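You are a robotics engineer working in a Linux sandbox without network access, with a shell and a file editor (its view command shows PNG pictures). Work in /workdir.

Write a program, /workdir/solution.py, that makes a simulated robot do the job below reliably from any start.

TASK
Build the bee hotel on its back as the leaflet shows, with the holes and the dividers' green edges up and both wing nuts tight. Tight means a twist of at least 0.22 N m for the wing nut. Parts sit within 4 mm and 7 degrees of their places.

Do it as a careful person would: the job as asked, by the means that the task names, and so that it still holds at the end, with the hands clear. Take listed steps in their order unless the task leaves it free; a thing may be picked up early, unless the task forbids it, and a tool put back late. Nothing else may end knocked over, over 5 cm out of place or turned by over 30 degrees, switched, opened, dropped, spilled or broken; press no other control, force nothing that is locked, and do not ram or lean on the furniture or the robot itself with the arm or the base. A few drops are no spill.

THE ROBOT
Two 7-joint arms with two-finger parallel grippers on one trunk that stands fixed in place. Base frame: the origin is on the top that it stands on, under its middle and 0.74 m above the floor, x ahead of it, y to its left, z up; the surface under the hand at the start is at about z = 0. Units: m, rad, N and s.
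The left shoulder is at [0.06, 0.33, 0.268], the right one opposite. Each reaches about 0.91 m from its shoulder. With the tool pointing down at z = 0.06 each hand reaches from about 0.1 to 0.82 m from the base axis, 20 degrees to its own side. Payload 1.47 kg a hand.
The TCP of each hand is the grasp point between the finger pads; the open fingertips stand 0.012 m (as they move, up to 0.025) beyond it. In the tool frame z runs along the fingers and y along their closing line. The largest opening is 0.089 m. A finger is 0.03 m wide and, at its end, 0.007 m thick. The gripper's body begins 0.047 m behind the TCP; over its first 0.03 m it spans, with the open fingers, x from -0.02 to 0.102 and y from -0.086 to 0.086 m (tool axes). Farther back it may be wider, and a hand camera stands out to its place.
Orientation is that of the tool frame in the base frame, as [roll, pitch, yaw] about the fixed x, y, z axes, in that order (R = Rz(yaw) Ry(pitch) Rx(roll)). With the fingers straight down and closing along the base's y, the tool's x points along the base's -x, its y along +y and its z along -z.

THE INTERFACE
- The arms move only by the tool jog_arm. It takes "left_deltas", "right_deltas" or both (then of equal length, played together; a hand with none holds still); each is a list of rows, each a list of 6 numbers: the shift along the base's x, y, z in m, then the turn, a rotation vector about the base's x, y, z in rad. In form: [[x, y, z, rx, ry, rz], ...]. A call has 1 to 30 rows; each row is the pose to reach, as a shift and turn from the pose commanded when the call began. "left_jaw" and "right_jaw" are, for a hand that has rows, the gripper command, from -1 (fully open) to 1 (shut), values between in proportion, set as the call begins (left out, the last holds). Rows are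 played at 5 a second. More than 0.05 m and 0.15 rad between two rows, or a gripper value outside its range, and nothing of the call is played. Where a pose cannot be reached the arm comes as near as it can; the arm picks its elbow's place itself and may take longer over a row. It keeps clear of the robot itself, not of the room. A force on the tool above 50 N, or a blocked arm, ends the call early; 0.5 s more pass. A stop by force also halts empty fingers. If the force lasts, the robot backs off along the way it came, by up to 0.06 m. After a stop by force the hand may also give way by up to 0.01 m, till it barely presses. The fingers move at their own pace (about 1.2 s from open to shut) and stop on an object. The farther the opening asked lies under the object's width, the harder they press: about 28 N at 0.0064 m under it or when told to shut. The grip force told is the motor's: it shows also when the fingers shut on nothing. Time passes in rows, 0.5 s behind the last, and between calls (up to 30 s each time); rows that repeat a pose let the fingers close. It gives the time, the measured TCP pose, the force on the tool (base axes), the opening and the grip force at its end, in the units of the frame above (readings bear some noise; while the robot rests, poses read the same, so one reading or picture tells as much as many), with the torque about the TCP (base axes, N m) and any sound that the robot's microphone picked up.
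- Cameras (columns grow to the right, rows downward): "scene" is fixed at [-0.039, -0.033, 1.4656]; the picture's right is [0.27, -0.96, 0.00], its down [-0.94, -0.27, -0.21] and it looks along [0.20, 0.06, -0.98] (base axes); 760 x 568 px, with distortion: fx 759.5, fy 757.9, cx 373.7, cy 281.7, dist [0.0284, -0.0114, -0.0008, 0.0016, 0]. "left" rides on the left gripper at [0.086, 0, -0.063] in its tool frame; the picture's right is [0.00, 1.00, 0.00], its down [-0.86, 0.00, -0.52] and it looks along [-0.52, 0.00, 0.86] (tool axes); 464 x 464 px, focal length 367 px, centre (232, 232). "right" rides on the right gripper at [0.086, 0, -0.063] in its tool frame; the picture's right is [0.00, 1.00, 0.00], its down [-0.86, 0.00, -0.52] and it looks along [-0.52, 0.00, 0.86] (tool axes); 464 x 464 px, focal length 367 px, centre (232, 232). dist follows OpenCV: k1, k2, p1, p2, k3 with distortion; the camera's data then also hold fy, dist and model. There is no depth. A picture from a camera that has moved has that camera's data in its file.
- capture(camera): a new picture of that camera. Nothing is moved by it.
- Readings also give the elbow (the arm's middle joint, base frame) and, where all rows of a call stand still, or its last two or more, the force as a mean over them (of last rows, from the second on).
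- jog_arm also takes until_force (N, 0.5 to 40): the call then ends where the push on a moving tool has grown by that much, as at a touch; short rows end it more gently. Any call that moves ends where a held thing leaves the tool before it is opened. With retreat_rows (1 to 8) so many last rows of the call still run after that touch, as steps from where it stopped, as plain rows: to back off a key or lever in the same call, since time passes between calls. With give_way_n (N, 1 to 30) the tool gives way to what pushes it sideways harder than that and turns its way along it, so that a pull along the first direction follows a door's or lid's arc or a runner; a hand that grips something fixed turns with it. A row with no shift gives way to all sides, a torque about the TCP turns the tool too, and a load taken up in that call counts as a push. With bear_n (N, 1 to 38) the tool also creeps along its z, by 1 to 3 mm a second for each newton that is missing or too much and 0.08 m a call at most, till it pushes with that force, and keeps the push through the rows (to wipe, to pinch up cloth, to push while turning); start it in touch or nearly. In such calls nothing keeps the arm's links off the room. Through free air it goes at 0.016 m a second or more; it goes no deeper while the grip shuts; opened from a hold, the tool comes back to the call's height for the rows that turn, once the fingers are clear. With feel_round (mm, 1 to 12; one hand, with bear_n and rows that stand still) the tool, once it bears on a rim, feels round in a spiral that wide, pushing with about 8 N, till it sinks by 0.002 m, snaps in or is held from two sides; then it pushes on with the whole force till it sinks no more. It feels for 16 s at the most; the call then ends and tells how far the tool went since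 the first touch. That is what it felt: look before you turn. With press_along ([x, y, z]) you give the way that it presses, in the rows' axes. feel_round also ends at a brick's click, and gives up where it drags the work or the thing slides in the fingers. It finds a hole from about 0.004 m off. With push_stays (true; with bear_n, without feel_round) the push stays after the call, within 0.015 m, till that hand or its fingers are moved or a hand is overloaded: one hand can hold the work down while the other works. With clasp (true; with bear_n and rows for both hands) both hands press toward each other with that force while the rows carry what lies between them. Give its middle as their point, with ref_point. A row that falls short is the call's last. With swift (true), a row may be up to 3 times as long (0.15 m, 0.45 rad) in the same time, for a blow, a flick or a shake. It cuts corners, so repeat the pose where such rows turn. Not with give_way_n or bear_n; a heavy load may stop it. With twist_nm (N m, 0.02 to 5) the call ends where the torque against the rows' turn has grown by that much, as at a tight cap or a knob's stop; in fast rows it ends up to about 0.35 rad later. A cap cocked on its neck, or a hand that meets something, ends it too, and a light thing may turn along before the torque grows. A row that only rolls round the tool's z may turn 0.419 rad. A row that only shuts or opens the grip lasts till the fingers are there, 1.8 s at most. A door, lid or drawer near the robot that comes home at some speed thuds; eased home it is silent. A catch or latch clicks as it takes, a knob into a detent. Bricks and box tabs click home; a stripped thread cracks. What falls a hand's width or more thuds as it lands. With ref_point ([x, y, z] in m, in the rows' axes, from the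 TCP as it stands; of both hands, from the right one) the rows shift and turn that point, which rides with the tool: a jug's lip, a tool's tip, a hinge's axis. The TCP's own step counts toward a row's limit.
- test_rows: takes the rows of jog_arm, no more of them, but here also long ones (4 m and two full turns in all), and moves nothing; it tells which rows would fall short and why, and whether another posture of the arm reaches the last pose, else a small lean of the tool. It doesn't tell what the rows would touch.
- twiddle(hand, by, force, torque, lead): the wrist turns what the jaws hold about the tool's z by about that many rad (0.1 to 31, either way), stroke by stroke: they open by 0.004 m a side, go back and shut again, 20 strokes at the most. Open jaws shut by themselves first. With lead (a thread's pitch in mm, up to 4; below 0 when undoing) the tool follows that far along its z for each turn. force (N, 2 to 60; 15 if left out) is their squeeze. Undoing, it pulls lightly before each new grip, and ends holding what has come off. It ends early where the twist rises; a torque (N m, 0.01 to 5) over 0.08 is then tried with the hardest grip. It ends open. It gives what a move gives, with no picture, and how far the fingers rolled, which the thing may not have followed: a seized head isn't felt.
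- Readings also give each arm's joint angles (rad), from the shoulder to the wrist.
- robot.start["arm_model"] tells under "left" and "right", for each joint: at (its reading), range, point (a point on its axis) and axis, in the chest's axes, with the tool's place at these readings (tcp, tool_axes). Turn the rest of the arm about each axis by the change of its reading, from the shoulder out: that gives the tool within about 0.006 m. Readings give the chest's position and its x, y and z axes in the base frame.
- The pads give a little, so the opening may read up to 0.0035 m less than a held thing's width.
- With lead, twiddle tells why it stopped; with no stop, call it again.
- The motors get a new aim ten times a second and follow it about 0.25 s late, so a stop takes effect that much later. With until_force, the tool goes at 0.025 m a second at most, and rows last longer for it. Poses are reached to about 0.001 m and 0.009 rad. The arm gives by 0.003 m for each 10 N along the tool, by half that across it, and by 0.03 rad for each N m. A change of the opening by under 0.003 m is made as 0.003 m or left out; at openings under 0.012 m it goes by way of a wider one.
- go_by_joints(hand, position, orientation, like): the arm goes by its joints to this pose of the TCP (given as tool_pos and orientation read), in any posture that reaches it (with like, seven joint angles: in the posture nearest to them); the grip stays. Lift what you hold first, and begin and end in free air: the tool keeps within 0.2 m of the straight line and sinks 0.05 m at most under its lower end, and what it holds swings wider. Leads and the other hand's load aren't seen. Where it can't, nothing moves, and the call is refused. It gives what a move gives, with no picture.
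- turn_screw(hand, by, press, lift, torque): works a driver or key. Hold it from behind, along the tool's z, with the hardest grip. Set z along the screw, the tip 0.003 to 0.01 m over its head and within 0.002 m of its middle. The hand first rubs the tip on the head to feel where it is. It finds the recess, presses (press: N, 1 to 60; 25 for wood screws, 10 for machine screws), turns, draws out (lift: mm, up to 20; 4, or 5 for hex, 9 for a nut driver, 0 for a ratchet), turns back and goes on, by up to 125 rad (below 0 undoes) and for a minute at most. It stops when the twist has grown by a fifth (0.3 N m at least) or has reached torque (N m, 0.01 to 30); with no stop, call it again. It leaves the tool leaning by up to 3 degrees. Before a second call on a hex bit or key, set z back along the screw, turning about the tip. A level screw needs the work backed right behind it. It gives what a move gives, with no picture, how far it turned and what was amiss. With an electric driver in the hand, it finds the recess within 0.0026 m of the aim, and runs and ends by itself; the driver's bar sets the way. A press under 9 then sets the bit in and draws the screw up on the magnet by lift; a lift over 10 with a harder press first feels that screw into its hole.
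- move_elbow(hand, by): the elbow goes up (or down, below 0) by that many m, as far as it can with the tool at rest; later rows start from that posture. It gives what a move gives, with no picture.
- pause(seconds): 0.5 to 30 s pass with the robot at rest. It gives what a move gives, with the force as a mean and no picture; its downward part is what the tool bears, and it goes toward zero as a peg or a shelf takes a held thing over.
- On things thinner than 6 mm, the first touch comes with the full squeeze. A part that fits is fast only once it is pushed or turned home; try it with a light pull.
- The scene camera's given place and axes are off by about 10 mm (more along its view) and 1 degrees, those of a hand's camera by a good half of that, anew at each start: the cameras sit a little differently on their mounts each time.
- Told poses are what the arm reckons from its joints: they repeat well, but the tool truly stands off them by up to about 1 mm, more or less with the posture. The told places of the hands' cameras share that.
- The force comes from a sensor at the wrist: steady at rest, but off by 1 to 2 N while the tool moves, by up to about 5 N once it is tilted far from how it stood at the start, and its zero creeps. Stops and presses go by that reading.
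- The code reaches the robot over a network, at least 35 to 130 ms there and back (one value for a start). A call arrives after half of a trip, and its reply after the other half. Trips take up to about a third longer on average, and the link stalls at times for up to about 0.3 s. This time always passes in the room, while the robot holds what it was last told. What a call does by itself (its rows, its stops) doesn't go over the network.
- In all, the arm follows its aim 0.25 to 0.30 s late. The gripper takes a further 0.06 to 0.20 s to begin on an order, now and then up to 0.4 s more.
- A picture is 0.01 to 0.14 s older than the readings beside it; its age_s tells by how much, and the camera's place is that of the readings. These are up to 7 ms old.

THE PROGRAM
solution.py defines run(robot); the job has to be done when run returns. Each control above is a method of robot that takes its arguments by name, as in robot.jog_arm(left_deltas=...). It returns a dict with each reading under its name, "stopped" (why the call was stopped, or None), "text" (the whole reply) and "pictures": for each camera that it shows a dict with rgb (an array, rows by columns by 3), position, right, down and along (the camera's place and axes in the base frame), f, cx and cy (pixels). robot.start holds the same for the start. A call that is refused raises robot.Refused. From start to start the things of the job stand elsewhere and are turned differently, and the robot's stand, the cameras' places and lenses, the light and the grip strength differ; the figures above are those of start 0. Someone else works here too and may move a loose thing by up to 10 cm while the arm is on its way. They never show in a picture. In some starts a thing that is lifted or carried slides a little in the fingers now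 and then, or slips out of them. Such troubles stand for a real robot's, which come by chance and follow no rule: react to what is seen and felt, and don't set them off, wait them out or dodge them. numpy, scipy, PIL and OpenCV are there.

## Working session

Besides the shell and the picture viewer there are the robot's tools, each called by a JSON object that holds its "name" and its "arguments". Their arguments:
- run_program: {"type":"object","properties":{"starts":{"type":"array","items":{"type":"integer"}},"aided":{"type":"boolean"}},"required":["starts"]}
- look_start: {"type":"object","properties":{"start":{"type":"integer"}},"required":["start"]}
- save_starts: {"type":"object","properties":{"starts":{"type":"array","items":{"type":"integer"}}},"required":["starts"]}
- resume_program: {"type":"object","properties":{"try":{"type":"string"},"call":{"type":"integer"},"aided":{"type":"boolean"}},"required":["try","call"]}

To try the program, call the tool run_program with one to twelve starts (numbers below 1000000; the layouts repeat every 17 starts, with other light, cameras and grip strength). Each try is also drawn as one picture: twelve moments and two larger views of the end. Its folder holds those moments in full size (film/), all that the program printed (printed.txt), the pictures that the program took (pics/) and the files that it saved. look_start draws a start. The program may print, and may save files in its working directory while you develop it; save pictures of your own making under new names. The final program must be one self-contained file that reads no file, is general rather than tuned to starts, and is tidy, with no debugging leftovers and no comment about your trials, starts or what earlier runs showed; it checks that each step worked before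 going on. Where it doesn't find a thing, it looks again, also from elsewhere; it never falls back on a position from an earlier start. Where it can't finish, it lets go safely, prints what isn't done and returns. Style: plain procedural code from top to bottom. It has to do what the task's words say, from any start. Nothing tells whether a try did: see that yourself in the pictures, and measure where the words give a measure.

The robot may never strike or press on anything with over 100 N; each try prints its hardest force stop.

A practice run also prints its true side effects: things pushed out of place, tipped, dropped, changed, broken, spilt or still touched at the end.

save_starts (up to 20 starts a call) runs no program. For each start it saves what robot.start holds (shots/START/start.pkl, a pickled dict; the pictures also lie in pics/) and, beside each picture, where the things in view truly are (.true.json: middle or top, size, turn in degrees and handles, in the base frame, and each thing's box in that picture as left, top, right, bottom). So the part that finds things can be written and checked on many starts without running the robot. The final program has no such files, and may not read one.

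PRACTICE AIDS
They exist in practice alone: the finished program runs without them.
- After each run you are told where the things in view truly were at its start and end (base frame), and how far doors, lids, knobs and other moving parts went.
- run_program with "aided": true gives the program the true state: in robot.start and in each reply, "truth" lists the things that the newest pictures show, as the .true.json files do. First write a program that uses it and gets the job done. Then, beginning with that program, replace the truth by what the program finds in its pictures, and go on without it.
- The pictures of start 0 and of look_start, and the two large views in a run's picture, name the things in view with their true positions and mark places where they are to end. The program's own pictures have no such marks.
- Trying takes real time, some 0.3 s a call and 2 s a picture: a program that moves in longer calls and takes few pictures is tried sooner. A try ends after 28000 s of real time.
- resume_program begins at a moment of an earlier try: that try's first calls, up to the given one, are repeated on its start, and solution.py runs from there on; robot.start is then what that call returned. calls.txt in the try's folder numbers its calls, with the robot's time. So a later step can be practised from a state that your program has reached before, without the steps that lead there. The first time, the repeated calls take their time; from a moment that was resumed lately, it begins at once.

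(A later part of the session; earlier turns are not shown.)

```bash
cd /workdir; ls; wc -l src/*; cat src/52_table.py
```

```text
dev
pics
runs
shots
solution.py
src
start0
tmp
   107 src/00_head.py
   259 src/10_shapes.py
   196 src/20_vision.py
   198 src/25_find.py
   154 src/30_motion.py
   277 src/40_plan.py
   258 src/50_parts.py
   201 src/52_table.py
   194 src/55_case.py
   156 src/60_nuts.py
    68 src/90_run.py
  2068 total
# ---------------------------------------------------------------- setting down and standing up

def let_go(hand):
    set_opening(hand, state['held']['width'] + 0.014)
    state['held'] = None
    start = state['aim'][hand]
    clear = backed_off(start, 0.03)
    play(hand, line(start, clear, 0.012))
    move(hand, backed_off(clear, 0.055), width=FULL_OPENING, rest=3)


def table_spots(hand):
    return [np.array([x, y * SIDE[hand], 0]) for x in np.arange(0.18, 0.57, 0.06) for y in np.arange(-0.14, 0.47, 0.06)]


def set_down(hand):
    """Stand the held part on a free spot of the table, the way up it was, and let go."""
    held, options, solids = state['held'], [], obstacles()
    points = np.vstack([hand_points(held['width'] + 0.03), held_points(hand)])
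    heading = lean_and_heading(inverse(held['grip']))[1]
    for spot in table_spots(hand):
        for turn in (0, 0.8, -0.8, 1.6, -1.6):
            home = rigid(spot, (0, 0, azimuth(hand, spot) + turn - heading))
            pose = home @ inverse(held['grip'])
            room = clearance([pose, shifted(pose, (0, 0, 0.03))], points, solids)
            if room > 5 * MM:
                cost = crowding(room - 0.015) + awkwardness(hand, pose) + 2 * norm((pose - state['aim'][hand])[:2, 3])
                options.append((cost, hand, [shifted(pose, (0, 0, 0.07)), pose], home))
    option = go_to_best(options)
    if option is None:
        raise Trouble('there is no free spot for the %s' % held['kind'])
    descend(hand, shifted(option[2][1], (0, 0, -8 * MM)), [(0.05, 0.005), (0, 0.002)], 4)
    log('   NOTE set down', option[3][:2, 3], (measured(hand) - option[2][1])[:3, 3] / MM, force(hand))  #DEV
    check_hold()
    let_go(hand)
    state['things'].append({'kind': held['kind'], 'pose': option[3]})


def free_hands():
    """After a mishap: set down what is still held, and take the hands up and away."""
    try:
        check_hold()
        if state['held']:
            set_down(state['held']['hand'])
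    except Trouble as trouble:
        print('Mishap:', trouble)
    if state['held']:
        hand = state['held']['hand']
        descend(hand, at_height(state['aim'][hand], 0.02), [(0, 0.003)], 4)
        let_go(hand)
    for hand in HANDS:
        if state['aim'][hand][2, 3] < 0.2:
            set_opening(hand, max(opening(hand), 0.006) + 0.014)
            move(hand, backed_off(state['aim'][hand], 0.05), step=0.015)
            rise(hand)


def tipping_options(hand, tilt, points):
    """Free spots at which the hand can tilt this far and set the held points on the table.
    It points across the arm there, where the wrist has room to bend."""
    options, solids = [], obstacles()
    outside = np.vstack([hand_points(0.07), held_points(hand)])
    for spot in table_spots(hand):
        for cost, turn in ((0, -1.4), (0.3, -1.9), (0.6, 1.4)):
            heading = azimuth(hand, spot) + SIDE[hand] * turn
            pose = tool_pose((0, 0, 0), heading, tilt)
            cloud = apply(pose, points)
            pose = shifted(pose, spot - (*cloud[:, :2].mean(0), cloud[:, 2].min()))
            stations = [tool_pose(spot + (0, 0, 0.2), heading), shifted(pose, (0, 0, 0.08)), pose]
            cost += 3 * norm(spot - (0.45, 0.4 * SIDE[hand], 0)) + awkwardness(hand, pose) + awkwardness(hand, stations[0])
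            if cost < 4:
                room = clearance([p for a, b in zip(stations, stations[1:]) for p in line(a, b)], outside, solids)
                forearm = np.linspace(apply(pose, (0, 0, -0.247)), SHOULDER[hand], 11)[1:6]
                if room > 5 * MM and clearance([np.eye(4)], forearm, solids) > 0.05:
                    options.append((cost + crowding(room - 0.03), hand, stations, rigid(spot, (0, 0, heading))))
    return options


def tip_up(thing, name, place):
    """Take a fallen part, tip it till it can only settle with the side toward the camera up, and let go.
    A nut that could only be taken from behind is laid down where there is more room."""
    hand = pick_up(thing, place)
    in_hand = state['held']['grip'] @ RESTS[thing['kind']]
    upright = np.arctan2(in_hand[0, 2], -in_hand[2, 2]) % (2 * PI)
    if name in NUTS and upright > PI + 0.5:
        return set_down(hand)
    if name in NUTS:
        tilt, corners = min(1.3, upright - 0.37), [(x, y, 0) for x, y in ring(8, 24)]
    else:
        tilt, corners = min(1.3, upright), [(x, y, z) for x, y in OUTLINES[name] for z in (0, 65)]
    option = go_to_best(tipping_options(hand, tilt, apply(in_hand, np.array(corners) * MM)))
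    if option is None:
        raise Trouble('there is no free spot to tip the %s up' % thing['kind'])
    above, over, pose = option[2]
    log('tip at', tilt, option[3][:2, 3], option[0], state['reading'][hand + '_joint angles'])  #DEV
    stopped = play(hand, line(above, over))
    log('   tilted', state['reading'][hand + '_joint angles'], state['reading'][hand + '_elbow'])  #DEV
    if not stopped:
        descend(hand, shifted(pose, (0, 0, -2 * MM)), [(0.025, 0.005), (0, MM)], 4)
    check_hold()
    if (measured(hand) - pose)[2, 3] > 0.025:
        raise Trouble('the hand cannot tip the %s up' % thing['kind'])
    log('   set down', (measured(hand) - pose)[:3, 3] / MM, force(hand))  #DEV
    set_opening(hand, state['held']['width'] + 0.023)
    state['held'] = None
    state['things'].append({'kind': thing['kind'].replace('upturned', 'lying') if 'upturned' in thing['kind'] else name,
                            'pose': option[3] @ flat(0, 0, PI / 2 if name in NUTS else 0)})
    play(hand, line(state['aim'][hand], over, 0.02) + line(over, above))


def hand_over(thing, name, place):
    """Take a flat divider by its edges, give it to the other hand by its faces, and let that one stand it up.
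    One that could only be taken by its middle is laid down where there is more room."""
    giver = pick_up(thing, place)
    taker, in_hand, options = OTHER[giver], state['held']['grip'] @ RESTS[thing['kind']], []
    free_end = -np.sign(inverse(in_hand)[0, 3])
    for x, turn in ((0.36, 0), (0.33, 0.5), (0.33, -0.5), (0.42, 0)):
        for heading in (0, PI):
            divider = flat(x, 0, turn, 0.2) @ rigid(turn=(SIDE[giver] * PI / 4, 0, 0)) @ flat(0, 0, heading)
            pose = divider @ inverse(in_hand)
            if pose[2, 2] < 0:
                options.append((awkwardness(giver, pose) + abs(turn) + x, giver, [pose], divider))
    option = go_to_best(options) if abs(inverse(in_hand)[0, 3]) > 25 * MM else None
    if option is None:
        return set_down(giver)
    grips = [grip_at((26 * free_end, 0, 50), heading, -0.2 * free_end * np.cos(heading), 6 * MM) for heading in (0, PI)]
    for grip in sorted(grips, key=lambda grip: awkwardness(taker, option[3] @ grip)):
        pose = option[3] @ grip
        way = route(taker, pose @ rigid((0, 0, -0.05)))
        if way and in_reach(taker, way + [pose]) and not play(taker, way, width=0.036):
            break
    else:
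        raise Trouble('the other hand cannot take the %s over' % name)
    check_hold()
    divider, share = locate(look(taker), name, option[3], 6 * MM, MM)
    log('   hand over', share, (inverse(option[3]) @ divider)[:3, 3] / MM, yaw_of(inverse(option[3]) @ divider), true_miss(name, divider))  #DEV
    if share < 0.35 or descend(taker, divider @ grip, [(0, 0.004)], 5) or not 3 * MM < set_opening(taker, 0) < 8 * MM:
        set_opening(taker, 0.036)
        move(taker, pose @ rigid((0, 0, -0.08)))
        raise Trouble('the other hand has missed the %s' % name)
    log('   taken', force(taker), force(giver))  #DEV
    set_opening(giver, FULL_OPENING)
    state['held'] = {'kind': name, 'grip': inverse(grip), 'width': opening(taker), 'hand': taker}
    move(giver, state['aim'][giver] @ rigid((0, 0, -0.08)), step=0.015)
    set_down(taker)


def grasp_cost(thing, place):
    return min([option[0] for option in grasp_options(thing, place)] + [99])


def drag_clear(thing, place):
    """Put the shut fingers on a thing that is too hemmed in to be gripped, and draw it to where there is room."""
    kind, start, solids, options = KINDS[thing['kind']], thing['pose'], obstacles(thing), []
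    top = apply(start, (0, 0, kind['height'])) / MM
    presses = [grip_at(top, heading, 0, 0) for heading in np.arange(8) * PI / 4]
    apart = [solid for solid in solids if clearance([start], kind['hull'], [solid]) > -2 * MM]
    for shift in [(x, y, 0) for distance in (0.03, 0.06, 0.1) for x, y in ring(distance, 12)]:
        if clearance(line(start, shifted(start, shift), 0.01), kind['hull'], apart) > -2 * MM:
            thing['pose'] = shifted(start, shift)
            cost = grasp_cost(thing, place) + 10 * norm(shift)
            for pose in presses if cost < 99 else ():
                stations = [shifted(pose, (0, 0, 0.1)), pose, shifted(pose, shift)]
                room = clearance(line(stations[0], pose, 0.02) + line(pose, stations[2], 0.02), hand_points(0), solids)
                if room > 2 * MM:
                    options += [(cost + crowding(room) + awkwardness(hand, pose), hand, stations, shift) for hand in HANDS]
    thing['pose'] = start
    option = go_to_best(options)
    if option is None:
        raise Trouble('the %s cannot be drawn clear' % thing['kind'])
    _, hand, (above, pose, _), shift = option
    log('drag', thing['kind'], hand, option[0], shift)  #DEV
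    state['last seen'] = start[:3, 3] + shift
    look_for(thing, look(hand))
    set_opening(hand, 0)
    if descend(hand, shifted(pose, (0, 0, -4 * MM)), [(0.03, 0.005), (0, 0.002)], 4):
        play(hand, line(state['aim'][hand], shifted(state['aim'][hand], shift), 0.004), bear_n=5)
    log('   dragged', (measured(hand) - pose)[:3, 3] / MM, force(hand))  #DEV
    move(hand, at_height(state['aim'][hand], above[2, 3]), step=0.02)
    forget(thing)
    state['things'].append({'kind': thing['kind'], 'pose': shifted(thing['pose'], shift)})


def fetch(name, places):
    """Pick up a part of this kind, standing one up first where none stands. Returns the hand that holds it."""
    search_for(ATTITUDES[name], len(places))
    for _ in range(5):
        some = at_hand(name) or at_hand(*ATTITUDES[name]) or things(*ATTITUDES[name])
        thing = min(some, key=lambda thing: grasp_cost(thing, places[0]))
        if not at_hand(*ATTITUDES[name]):
            thing['blocked'] = 0
            drag_clear(thing, places[0])
        elif thing['kind'] == name:
            return pick_up(thing, places[0])
        elif name in DIVIDERS:
            hand_over(thing, name, places[0])
        else:
            tip_up(thing, name, places[0])
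    raise Trouble('the %s does not come to stand' % name)
```

```bash
cd /workdir; cat src/50_parts.py
```

```text
# ---------------------------------------------------------------- picking up

def grip_at(point, heading, tilt, width):
    """The tool pose that has the middle of the fingertips at this point once they are shut to this width."""
    return tool_pose(np.array(point) * MM, heading, tilt) @ rigid((0, 0, -fingertip(width)))


def grips_for(name):
    """The width of the part between the fingers, the opening to come with, and (cost, tool pose in its frame)."""
    if name in DIVIDERS:
        ways = ((0, 0.55, 22, 52), (0.5, 0.7, 19, 53), (1.5, 0, 28, 47), (2.5, -0.3, 28, 47))
        return 6 * MM, 20 * MM, [
            (cost, grip_at(((-offset if name == 'short divider' else 8) * np.cos(heading), 0, z), heading, tilt, 6 * MM))
            for heading in (0, PI) for cost, tilt, offset, z in ways]
    if name in FLAT_DIVIDERS:
        ways = ((0, 30), (1, 44), (4, 6), (4, 18))
        return 66 * MM, 82 * MM, [(cost, grip_at((s * x, 0, 0.8), heading, 0, 66 * MM))
                                  for heading in (0, PI) for s in (1, -1) for cost, x in ways]
    if name == 'guard':
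        return 20 * MM, 38 * MM, [(0, grip_at((25 * np.cos(heading), 0, 7.5), heading, 0, 20 * MM)) for heading in (0, PI)]
    if name in INSERTS + UPTURNED_INSERTS:
        headings = np.arange(0, 2 * PI - 0.01, PI / 2 if 'block' in name else PI / 6)
        tilts = (0, -0.2, -0.35, -0.5, 0.2, 0.35) if name in INSERTS else (0, -0.2, -0.35, 0.2)
        return 47 * MM, 62 * MM, [(cost + 2 * abs(tilt), grip_at((0, 0, z), heading, tilt, 47 * MM))
                                  for heading in headings for tilt in tilts for cost, z in ((0, 40), (2, 47))]
    if name in LYING_INSERTS:
        return 47 * MM, 62 * MM, [(cost + 2 * heading, grip_at((0, 0, 8 + 15 * abs(tilt)), heading, tilt, 47 * MM))
                                  for heading in (0, PI) for cost, tilt in ((0, -0.15), (0.3, -0.3), (0.3, 0), (2, 0.2))]
    if name in ('standing nut', 'upturned nut'):
        offset = 0 if name == 'standing nut' else 10
        return 38 * MM, 52 * MM, [(0, grip_at((0, s * offset, 2), s * PI / 2, 0, 38 * MM)) for s in (1, -1)]
    ways = ((0, 0, -10), (0.4, -0.15, -6), (0.8, -0.3, -3), (1.5, -0.45, 1), (0.6, 0.15, -10), (1.5, 0.3, -10), (3, 0.5, -10))
    if name != 'lying nut':
        ways = ((0, -0.15, -4), (0.5, -0.3, 2), (1.5, 0, -10), (3, 0.3, -13), (4, 0.5, -13))
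    from_behind = ((4, 0, -6), (4.5, 0.25, -6), (4.5, -0.25, -6))
    return 38 * MM, 52 * MM, [
        (cost + 4 * abs(skew), grip_at((0, y, 0.8 + 15 * abs(np.sin(tilt))), heading + skew, tilt, 38 * MM))
        for skew in (0, 0.17, -0.17) for heading, some in ((-PI / 2, ways), (PI / 2, from_behind)) for cost, tilt, y in some]


def screened(thing, pose):
    """Whether the hand's camera at this pose has the thing's top edge-on or behind something else."""
    top, camera = apply(thing['pose'], [(0, 0, KINDS[thing['kind']]['level'])]), (pose @ CAMERA)[:3, 3]
    return camera[2] < top[0, 2] + 0.015 or hidden(camera, top, obstacles(thing))[0]


def crowding(room):
    return 0.15 * max(0, 12 * MM - room) / MM


def grasp_options(thing, place):
    """Each free grip for each hand, with a cost that also looks ahead to the thing's place in the case."""
    _, gap, grips = grips_for(thing['kind'])
    options, solids, points = [], obstacles(thing), hand_points(gap)
    home = case_pose() @ place
    goal = home[:3, 3]
    ahead = {hand: 0.4 * (abs(state['aim'][hand][1, 3]) > 0.65) + 10 * max(0, 0.28 - radius(hand, goal))
             + awkwardness(hand, tool_pose(goal, azimuth(hand, goal))) for hand in HANDS}
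    for cost, grip in grips:
        pose = thing['pose'] @ grip
        hover = backed_off(pose, 0.085)
        room = clearance(line(hover, pose, 0.012), points, solids)
        if thing['kind'] in DIVIDERS or room > 1 * MM:
            for weight, back in ((0.5, 0), (1, 0.032), (5, 0.085)):
                cost += weight * screened(thing, backed_off(pose, back))
            for hand in HANDS:
                failures = sum(hand == other and norm((tried - pose)[:3]) < 0.3 for other, tried in state['tried'])
                total = cost + crowding(room) + awkwardness(hand, pose) + ahead[hand] + 0.5 * failures
                if thing['kind'] in DIVIDERS:
                    total += min(awkwardness(hand, home @ flat(0, 0, turn) @ grip) for turn in (0, PI))
                options.append((total, hand, [hover, pose], grip))
    return options


def case_pose():
    return things('case')[0]['pose']


def descend(hand, end, steps, limit):
    """Go straight to the end pose till something is touched. steps: (till this far from the end, row length)."""
    start, poses = state['aim'][hand], []
    total = norm((end - start)[:3, 3])
    for left, step in steps:
        if left < total:
            stop = shifted(end, (start - end)[:3, 3] * left / total)
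            poses += line(poses[-1] if poses else start, stop, step)
    return play(hand, poses + [end], until_force=limit)


def find_holes(thing, view):
    """Turn a lying insert's pose so that its holes are toward x, going by the end that is in view."""
    side = apply(inverse(thing['pose']), camera_of(view)[:3, 3])[0]
    face = apply(thing['pose'], lattice([32.5 * np.sign(side)], np.arange(-14, 15), np.arange(12, 36)))
    if abs(side) > 0.065 and in_sight(view, face, obstacles(thing)).all():
        dark, light = np.percentile(sample(channel(view, 'light'), project(view, face)[None]), (8, 85))
        log('   holes?', side, dark, light, dark / light)  #DEV
        thing['holes found'] = True
        if (dark < 0.6 * light) != (side > 0):
            thing['pose'] = thing['pose'] @ flat(0, 0, PI)


def look_for(thing, view):
    """Follow a thing in a new picture. Returns how it has moved; where it isn't seen, it is struck off the list."""
    name, before = thing['kind'], thing['pose']
    names = INSERTS if name in INSERTS else next(names for names in ATTITUDES.values() if name in names)
    if not any(thing is seen for seen in note(view, names, before[:3, 3])):
        thing['pose'], share = locate(view, name, before, 5 * MM, MM)
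        log('   NOTE not recognised, share there', share)  #DEV
        if share < max(0.5, KINDS[name]['least'][1] - 0.2):
            forget(thing)
            raise Trouble('the %s is not where it was' % name)
    if thing['kind'] != name:
        raise Trouble('the %s does not stand as it did' % name)
    if name in LYING_INSERTS and 'holes found' not in thing:
        find_holes(thing, view)
    return inverse(before) @ thing['pose']


def give_way(hand, rest):
    """A divider that leans in its slot pushes the shut fingers sideways: follow that push till it stands upright."""
    across = state['aim'][hand][:3, 1]
    for _ in range(9):
        push = (force(hand) - rest) @ across
        log('   side push', push, opening(hand))  #DEV
        if abs(push) < 2.5:
            break
        move(hand, shifted(state['aim'][hand], np.sign(push) * 2.5 * MM * across), rest=2)


def pick_up(thing, place):
    """Grip the thing and lift it a little. Returns the hand that holds it."""
    name = thing['kind']
    width, gap, _ = grips_for(name)
    state['last seen'] = thing['pose'][:3, 3]
    for _ in range(4):
        option = go_to_best(grasp_options(thing, place))
        if option is None:
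            thing['blocked'] = 3
            raise Trouble('the %s cannot be reached' % name)
        _, hand, _, grip = option
        log('pick', name, hand, 'cost', option[0], 'at', thing['pose'][:2, 3], 'lean', norm(lean_and_heading(grip)[0]), state['reading'][hand + '_joint angles'])  #DEV
        if opening(hand) < gap:
            set_opening(hand, FULL_OPENING)
        change = look_for(thing, look(hand))
        if norm(change[:3, 3]) < 0.012 and abs(yaw_of(change)) < 0.15:
            break
    else:
        raise Trouble('the %s does not keep its place' % name)
    state['tried'].append((hand, thing['pose'] @ grip))
    for distance in (0.032, 0):
        pose = backed_off(thing['pose'] @ grip, distance)
        if distance:
            move(hand, pose, step=0.015, width=gap, rest=2)
            set_opening(hand, gap)
        elif descend(hand, pose, [(0, 0.003)], 5):
            if name not in DIVIDERS or norm((state['aim'][hand] - pose)[:3, 3]) > 7 * MM:
                thing['blocked'] = thing.get('blocked', 0) + 1
                raise Trouble('the fingers met something on their way to the %s' % name)
            move(hand, backed_off(state['aim'][hand], MM))
            grip = inverse(thing['pose']) @ state['aim'][hand]
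            log('   NOTE shallow grip', (state['aim'][hand] - pose)[:3, 3] / MM)  #DEV
        if screened(thing, pose):
            continue
        now, share = locate(look(hand), name, thing['pose'], 3 * MM, 0.6 * MM, bulk_of(things('case')))
        log('   near', distance, share, (inverse(thing['pose']) @ now)[:2, 3] / MM, yaw_of(inverse(thing['pose']) @ now), true_miss(name, now))  #DEV
        if share < 0.35:
            forget(thing)
            raise Trouble('the %s is not between the fingers' % name)
        if distance:
            thing['pose'] = now
    rest = force(hand)
    set_opening(hand, 0)
    if name in DIVIDERS:
        give_way(hand, rest)
    held_width = opening(hand)
    log('   width', held_width, 'force', force(hand))  #DEV
    if not -4.5 * MM < held_width - width < 2.5 * MM:
        raise Trouble('the grip on the %s is not as it should be' % name)
    forget(thing)
    state['held'] = {'kind': name, 'grip': inverse(grip), 'width': held_width, 'hand': hand}
    lifted = shifted(state['aim'][hand], (0, 0, 0.03))
    play(hand, line(state['aim'][hand], lifted, 0.008) + line(lifted, backed_off(lifted, 0.05), 0.02))
    check_hold()
    return hand


def shape_in_hand(name, grip):
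    """A held insert shows by its holes and its lower edge; where its top is seen edge-on, by the upper edge too."""
    if name not in INSERTS:
        return KINDS[name]['shape']
    edge_on = (inverse(grip) @ CAMERA)[2, 3] < 85 * MM
    outline = [(0.987 * x, 0.987 * y) for x, y in OUTLINES[name]]
    body = plain_shape(outline, (0.4, 64.6) if edge_on else (0.4,))
    return joined(KINDS[name]['shape'], dict(body, solids=[prism(np.multiply(outline, 0.97), 0, 64)]))


def measure_grip(view):
    """Find how the held part now sits in the fingers: it can slide along the pads and pivot between them.
    The camera hardly sees a nut's depth, so that is left as it was."""
    held = state['held']
    name, pads = held['kind'], rigid((0, 0, fingertip(held['width']) - 7 * MM))
    start = view['tool'] @ pads
    shape = moved_shape(shape_in_hand(name, held['grip']), inverse(pads) @ held['grip'])
    slides = (0, 1, 5) if name == 'standing nut' else (0, 1, 2, 5)
    pose, share = start, 0
    for axes, reach, margin in ((slides, 0, 0), (slides, 22, 0.03), (slides + (4,), 0, 0.07), (slides + (4,), 12, 0.12)):
        if share + margin < 1:
            ranges = {axis: (reach * MM, MM) if axis < 3 else (0.4, 0.02) for axis in (0, 2, 4) if axis in axes}
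            guess = search_pose(view, shape, start, ranges) if reach else start
            other, other_share = fit_pose(view, shape, guess, axes, spans=(6, 4, 3, 2, 2))
            if other_share > share + margin:
                pose, share = other, other_share
    change = inverse(start) @ pose  #DEV
    pose = pose @ inverse(pads) @ held['grip']
    log('   in hand', share, np.round(change[:3, 3] / MM, 1), np.degrees(turn_of(change)).round(1), 'width', view['width'], true_miss(name, pose))  #DEV
    if share < 0.45:
        raise Trouble('the %s does not sit in the fingers as it should' % name)
    held['grip'] = inverse(view['tool']) @ pose
    return pose


def check_divider_grip(view):
    """A held divider is seen edge-on, where a slide and a pivot look alike. Either shifts its near end in the
    picture; then it has to be gripped anew. Where glare hides that end, the touch on the way in has to tell."""
    held = state['held']
    name, start = held['kind'], view['tool'] @ held['grip']
    view, shape = edge_view(view, name, start), KINDS[name]['shape']
    side = np.sign(held['grip'][0, 0])
    along = shape['points'][:, 0] * side
    near = along > along.max() - 0.04
    end = dict(shape, points=shape['points'][near], tangents=shape['tangents'][near])
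    pose, _ = fit_pose(view, end, start, (1, 5), spans=(4, 3))
    shifts = np.arange(-20, 20, 0.25)
    middle_line = apply(pose, lattice(side * (along.max() / MM + shifts), [0], [66]))
    green = np.maximum(sample(view['image'], project(view, middle_line)[None])[0, :, 0], 0)
    drop = green[:-6] - green[6:]
    if drop.max() < 6 or np.median(green[shifts < -8]) < 15:
        log('   NOTE glare')  #DEV
        return start
    pose = pose @ rigid((side * shifts[3 + np.argmax(drop)] * MM, 0, 0))
    pose, share = fit_pose(view, end, pose, (0, 1, 5))
    shift = (inverse(start) @ pose)[0, 3]
    log('   in hand', share, np.round((inverse(start) @ pose)[:3, 3] / MM, 1), np.degrees(turn_of(inverse(start) @ pose)).round(1), 'width', view['width'], true_miss(name, pose))  #DEV
    if abs(shift) > (1.4 + 0.3 * len(state['mishaps'])) * MM or share < 0.45:
        raise Trouble('the %s has slid in the fingers' % name)
    held['grip'] = inverse(view['tool']) @ pose
    return pose


def true_miss(name, pose):  #DEV
    key = 'wing nut' if name in NUTS else name.split()[-1] if name in FALLEN_INSERTS + FLAT_DIVIDERS else {'case': 'hotel case'}.get(name, name)  #DEV
    mid = apply(pose, {'case': (0, 0.031, 0.0525)}.get(name, (0, 0, KINDS[name]['height'] / 2)))  #DEV
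    ts = [t for t in state.get('truth') or [] if key in t['name']]  #DEV
    if not ts: return ''  #DEV
    t = min(ts, key=lambda t: norm(t['centre'] - mid))  #DEV
    return 'TRUE %s yaw %.1f tilt %s' % (np.round((t['centre'] - mid) / MM, 1), np.degrees(wrap(np.radians(t['yaw']) - yaw_of(pose), KINDS[name]['period'])), t['tilt'])  #DEV
```

```bash
cd /workdir; ls runs | tail -15; grep -n "" runs/047_start94/printed.txt | sed -n '150,260p' | cut -c1-200; grep -n -i "nut" src/10_shapes.py src/00_head.py | cut -c1-220
```

```text
046_start83
046_start84
046_start85
047_start86
047_start87
047_start88
047_start89
047_start90
047_start91
047_start92
047_start93
047_start94
047_start95
047_start96
047_start97
src/10_shapes.py:141:def nut_side_shape():
src/10_shapes.py:142:    """The outline of a wing nut's wings, which lie along x."""
src/10_shapes.py:147:def nut_top_shape():
src/10_shapes.py:148:    """What shines on a wing nut from above: the top of its hub and the tops of its wings."""
src/10_shapes.py:156:def nut_base_shape():
src/10_shapes.py:157:    """What shines on a wing nut that balances on its wings: its base and the roots of the wings."""
src/10_shapes.py:183:LYING_NUTS = {name: rigid((0, 0, height * MM), turn) @ rigid((0, 10.5 * MM, 0), (PI / 2, 0, 0)) for name, height, turn in
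src/10_shapes.py:184:              (('lying nut', 8, (0, 0, 0)), ('nut on both wings', 6.5, (0.56, 0, 0)),
src/10_shapes.py:185:               ('nut on its left wing', 8, (0, 0.35, 0)), ('nut on its right wing', 8, (0, -0.35, 0)))}
src/10_shapes.py:187:NUT_OUTLINE = np.array([(s * x, 0, z) for s in (1, -1) for x, z in ([(8, 0)] + WING)[::s]]) * MM
src/10_shapes.py:232:    'standing nut': kind_of(nut_top_shape(), (38, 16, 21), PI, 'metal', 10, 1.0, 1,
src/10_shapes.py:234:    'upturned nut': kind_of(nut_base_shape(), (38, 16, 21), PI, 'metal', 21, 1.0, 1,
src/10_shapes.py:236:    **{name: kind_of(moved_shape(nut_side_shape(), rest), (38, 22, 16), 2 * PI, 'metal', 8, 1.5, 30,
src/10_shapes.py:237:                     [(ring(27, 24), 0), (apply(rest, NUT_OUTLINE)[:, :2] / MM, 1)], (0.6, 0.85))
src/10_shapes.py:238:       for name, rest in LYING_NUTS.items()},
src/10_shapes.py:251:NUTS = ('standing nut', 'upturned nut', *LYING_NUTS)
src/10_shapes.py:252:FAMILIES = (NUTS, INSERTS + FALLEN_INSERTS)
src/10_shapes.py:253:RESTS = {**LYING_NUTS, **{name: LYING_INSERT for name in LYING_INSERTS},
src/10_shapes.py:257:ATTITUDES['standing nut'] = NUTS
src/00_head.py:1:"""Build the bee hotel: dividers, blocks, logs, cane bundles, mesh guard and two wing nuts.
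```

```bash
cd /workdir; cat src/00_head.py; sed -n '150,259p' src/10_shapes.py
```

```text
"""Build the bee hotel: dividers, blocks, logs, cane bundles, mesh guard and two wing nuts.

Lengths are in metres and angles in radians. A pose is a 4 x 4 matrix in the base frame.
"""
import cv2
import numpy as np
from scipy.optimize import least_squares
from scipy.spatial.transform import Rotation
import pickle, time, traceback  #DEV

PI = np.pi
MM = 0.001
HANDS = ('left', 'right')
SHOULDER = {'left': np.array([0.06, 0.33, 0.268]), 'right': np.array([0.06, -0.33, 0.268])}
SIDE = {'left': 1, 'right': -1}
OTHER = {'left': 'right', 'right': 'left'}
FULL_OPENING = 0.0888
CAMERA = np.array([[0, -0.855931, -0.51709, 0.0862], [1, 0, 0, 0], [0, -0.51709, 0.855931, -0.0625], [0, 0, 0, 1]])

state = {}


class Trouble(Exception):
    """A step didn't work out."""


class Refusal(Trouble):
    """The robot didn't take a call."""


class Lost(Trouble):
    """There is no use in trying again."""


def log(*a):  #DEV
    a = [np.round(x, 4) if isinstance(x, (np.ndarray, float, np.floating)) else x for x in a]  #DEV
    if 'reading' not in state or state.get('offline'):  #DEV
        return print(*a) if state.get('verbose') else None  #DEV
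    with open('log.txt', 'a') as f:  #DEV
        print('%d %.0fs' % (state.get('calls', 0), state['reading']['time']), *a, file=f)  #DEV


# ---------------------------------------------------------------- poses

def wrap(angle, period=2 * PI):
    return (angle + period / 2) % period - period / 2


def norm(v):
    return float(np.linalg.norm(v))


def rigid(position=(0, 0, 0), turn=(0, 0, 0)):
    pose = np.eye(4)
    pose[:3, :3] = Rotation.from_rotvec(turn).as_matrix()
    pose[:3, 3] = position
    return pose


def flat(x, y, yaw, z=0.0):
    return rigid((x, y, z), (0, 0, yaw))


def inverse(pose):
    return np.linalg.inv(pose)


def apply(pose, points):
    return np.asarray(points) @ pose[:3, :3].T + pose[:3, 3]


def yaw_of(pose):
    return float(np.arctan2(pose[1, 0], pose[0, 0]))


def turn_of(pose):
    return Rotation.from_matrix(pose[:3, :3]).as_rotvec()


def shifted(pose, shift):
    return rigid(shift) @ pose


def at_height(pose, z):
    return shifted(pose, (0, 0, z - pose[2, 3]))


def tool_pose(position, heading, tilt=0.0):
    """Fingers down with the camera on the heading's side; a tilt swings the fingers that way."""
    return rigid(position, (0, 0, heading)) @ rigid(turn=(PI, 0, 0)) @ rigid(turn=(0, tilt, 0))


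def lean_and_heading(pose):
    """Split a tool's orientation into a lean from the vertical and a heading."""
    axis = np.cross([0, 0, -1.0], pose[:3, 2])
    lean = axis * np.arctan2(norm(axis), -pose[2, 2]) / max(norm(axis), 1e-9)
    return lean, yaw_of(rigid(turn=-lean) @ pose)


def azimuth(hand, position):
    return float(np.arctan2(position[1] - SHOULDER[hand][1], position[0] - SHOULDER[hand][0]))


def radius(hand, position):
    return norm(np.asarray(position)[:2] - SHOULDER[hand][:2])


    for s in (1, -1):
        lines += [((s * 11, y, 19.8), (s * 16, y, 20.4)) for y in (1.47, -1.47)]
        lines += [((s * 17.9, -1.4, 19), (s * 17.9, 1.4, 19))]
    return make_shape([], lines, 1.0)


def nut_base_shape():
    """What shines on a wing nut that balances on its wings: its base and the roots of the wings."""
    lines = loop(ring(8.3, 24), 21) + loop(ring(3.7, 16), 21)
    for s in (1, -1):
        lines += 2 * [((s * 9, y, 18), (s * 13, y, 16.6)) for y in (1.47, -1.47)]
    return make_shape([prism(ring(7.5, 12), 15, 20.5)], lines, 1.0)


def moved_shape(shape, pose):
    return {'solids': placed(shape['solids'], pose), 'points': apply(pose, shape['points']),
            'tangents': shape['tangents'] @ pose[:3, :3].T}


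EMPTY_CASE, FILLED_CASE = case_shape(True), case_shape(False)
POSTS = [prism(circle(x, y, r, 12), 0, z) for x, y, r, z in
         ((0, 0, 62, 90), (0, 0, 35, 900), (60, 330, 64, 15), (60, 330, 50, 300), (60, -330, 64, 15), (60, -330, 50, 300))]
BAR, FRAME, WINDOW = rectangle(-115, 115, -10, 10), rectangle(-91, 91, -65, 65), rectangle(-81.4, 81.4, -53.7, 53.7)
LONG_STRIPS, SHORT_STRIPS = [(-84.2, -33.3), (-22.8, 22.8), (33.3, 84.2)], [(-56, 56)]
PLATES = {'long divider': (84.2, [rectangle(x - 3.2, x + 3.2, 0, 33) for x in (-28, 28)]),
          'short divider': (56, [rectangle(-3.2, 3.2, -33, 0)])}
ROUND, SQUARE = ring(23.5, 16), rectangle(-23.5, 23.5, -23.5, 23.5)
OUTLINES = {'block': SQUARE, 'log': ROUND, 'cane bundle': ROUND}
LYING_INSERT = rigid((-32.5 * MM, 0, 23.5 * MM), (0, PI / 2, 0))
BLOCK_HOLES = [(x, y) for x in (-13.45, 0, 13.45) for y in (-13.45, 0, 13.45)]
LOG_HOLES = [(0, 0)] + ring(12.17, 6)
CANES = [(0, 0)] + ring(9.37, 6) + ring(18.53, 12)
WING = [(8.6, 3.0), (13.1, 4.4), (18.9, 13.3), (18.3, 19.3), (16, 21.1), (11, 20.4), (7, 12.5)]
LYING_NUTS = {name: rigid((0, 0, height * MM), turn) @ rigid((0, 10.5 * MM, 0), (PI / 2, 0, 0)) for name, height, turn in
              (('lying nut', 8, (0, 0, 0)), ('nut on both wings', 6.5, (0.56, 0, 0)),
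               ('nut on its left wing', 8, (0, 0.35, 0)), ('nut on its right wing', 8, (0, -0.35, 0)))}
ROOF = [(0, 128.5), (111, 66), (105, 57), (0, 116), (-105, 57), (-111, 66)]
NUT_OUTLINE = np.array([(s * x, 0, z) for s in (1, -1) for x, z in ([(8, 0)] + WING)[::s]]) * MM


def kind_of(shape, size, period, channel, level, pixel, turns, pattern, least, foot=0, bulk=None):
    """size: length, width and height. period: the turn after which it looks the same. foot: the height it stands at.
    pattern: outlines, seen from above at the given level, with the value that the channel has inside them.
    least: the match of the pattern and the share of edges from which on it counts as seen."""
    x, y, z = size[0] / 2, size[1] / 2, size[2]
    hull = make_shape([], loop(rectangle(-x, x, -y, y), 0) + loop(rectangle(-x, x, -y, y), z), 10)['points']
    return {'shape': shape, 'hull': hull, 'height': z * MM, 'period': period, 'channel': channel, 'level': level * MM,
            'pixel': pixel, 'turns': turns, 'pattern': pattern, 'least': least, 'foot': foot * MM,
            'bulk': [box(-x, x, -y, y, 0, z)] if bulk is None else bulk}


def holes(centres, r, value=0):
    return [(circle(x, y, r), value) for x, y in centres]


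KINDS = {
    'case': kind_of(FILLED_CASE, (230, 130, 105), 2 * PI, 'red', 78, 4, 60,
                    [(rectangle(-125, 125, -65, 145), 0), (ROOF, 1)], (0.6, 0.7),
                    bulk=FILLED_CASE['solids'] + [box(-93, 93, -65, 65, 0, 74)]),
    'leaflet': kind_of(None, (430, 210, 275), 2 * PI, 'paper', 0, 5, 120,
                       [(rectangle(-240, 240, -30, 20), 0), (rectangle(-213, 213, 0, 20), 1)], (0.6, 0),
                       bulk=[np.vstack([box(-215, 215, -5, 210, 0, 275), [0, -0.81, 0.587, -0.008]])]),
    'guard': kind_of(guard_shape(), (230, 130, 20), PI, 'green', 9, 3, 36,
                     [(rectangle(-125, 125, -78, 78), 0), (FRAME, 1), (WINDOW, 0), (BAR, 1)], (0.65, 0.6),
                     bulk=guard_shape()['solids'] + [prism(BAR, 5, 20)]),
    'long divider': kind_of(divider_shape(LONG_STRIPS), (168, 6, 66), PI, 'green', 66, 2, 72,
                            [(rectangle(-100, 100, -13, 13), 0)] + [(rectangle(*s, -4, 4), 1) for s in LONG_STRIPS],
                            (0.83, 0.6), foot=6),
    'short divider': kind_of(divider_shape(SHORT_STRIPS), (112, 6, 66), PI, 'green', 66, 2, 72,
                             [(rectangle(-84, 84, -13, 13), 0), (rectangle(-56, 56, -4, 4), 1)], (0.86, 0.6), foot=6),
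    **{'flat ' + name: kind_of(flat_divider_shape(half, slots), (2 * half, 66, 6), 2 * PI, 'wood', 6, 2.5, 72,
                               [(rectangle(-half - 12, half + 12, -45, 45), 0), (rectangle(-half, half, -33, 29), 1)]
                               + [(slot, 0) for slot in slots], (0.6, 0.8))
       for name, (half, slots) in PLATES.items()},
    'block': kind_of(insert_shape(BLOCK_HOLES, 3.47), (47, 47, 65), PI / 2, 'light', 65, 1.25, 12,
                     [(ring(22.8, 24), 1)] + holes(BLOCK_HOLES, 3.5), (0.6, 0.87)),
    'log': kind_of(insert_shape(LOG_HOLES, 3.78), (40, 40, 65), PI / 3, 'light', 65, 1.25, 8,
                   [(ring(24, 24), 0), (ring(21.3, 24), 1)] + holes(LOG_HOLES, 3.8), (0.6, 0.87),
                   bulk=[prism(ROUND, 0, 65)]),
    'cane bundle': kind_of(insert_shape(CANES, 3.09), (40, 40, 65), PI / 3, 'light', 65, 1.25, 12,
                           [(ring(22, 24), 0.5)] + holes(CANES, 4.7, 1) + holes(CANES, 3), (0.45, 0.87),
                           bulk=[prism(ROUND, 0, 65)]),
    'standing nut': kind_of(nut_top_shape(), (38, 16, 21), PI, 'metal', 10, 1.0, 1,
                            [(ring(11, 24), 0), (ring(6.9, 24), 1), (ring(4.2, 24), 0)], (0.5, 0.75)),
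    'upturned nut': kind_of(nut_base_shape(), (38, 16, 21), PI, 'metal', 21, 1.0, 1,
                            [(ring(12, 24), 0), (ring(8.3, 24), 1), (ring(3.7, 24), 0)], (0.6, 0.85)),
    **{name: kind_of(moved_shape(nut_side_shape(), rest), (38, 22, 16), 2 * PI, 'metal', 8, 1.5, 30,
                     [(ring(27, 24), 0), (apply(rest, NUT_OUTLINE)[:, :2] / MM, 1)], (0.6, 0.85))
       for name, rest in LYING_NUTS.items()},
    **{'lying ' + name: kind_of(lying_shape(outline), (65, 47, 47), PI, 'wood', 35, 2.5, 24,
                                [(rectangle(-45, 45, -36, 36), 0), (rectangle(-34, 34, -25, 25), 1)], (0.55, 0.58))
       for name, outline in OUTLINES.items()},
    **{'upturned ' + name: kind_of(plain_shape(outline), (47, 47, 65), PI / 2, 'wood', 55, 2.5, 12 if name == 'block' else 1,
                                   [(np.multiply(outline, 1.55), 0), (np.multiply(outline, 1.06), 1)], (0.55, 0.58),
                                   bulk=[prism(outline, 0, 65)])
       for name, outline in (('block', SQUARE), ('log', ROUND))},
}
DIVIDERS, INSERTS = ('long divider', 'short divider'), ('block', 'log', 'cane bundle')
LYING_INSERTS, UPTURNED_INSERTS = ('lying block', 'lying log', 'lying cane bundle'), ('upturned block', 'upturned log')
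FLAT_DIVIDERS = ('flat long divider', 'flat short divider')
FALLEN_INSERTS = LYING_INSERTS + UPTURNED_INSERTS
NUTS = ('standing nut', 'upturned nut', *LYING_NUTS)
FAMILIES = (NUTS, INSERTS + FALLEN_INSERTS)
RESTS = {**LYING_NUTS, **{name: LYING_INSERT for name in LYING_INSERTS},
         **{name: rigid((0, -33 * MM, 3 * MM), (-PI / 2, 0, 0)) for name in FLAT_DIVIDERS},
         **{name: rigid((0, 0, KINDS[name]['height']), (PI, 0, 0)) for name in KINDS if 'upturned' in name}}
ATTITUDES = {name: tuple(other for other in KINDS if other.endswith(name)) for name in ('guard',) + DIVIDERS + INSERTS}
ATTITUDES['standing nut'] = NUTS
```

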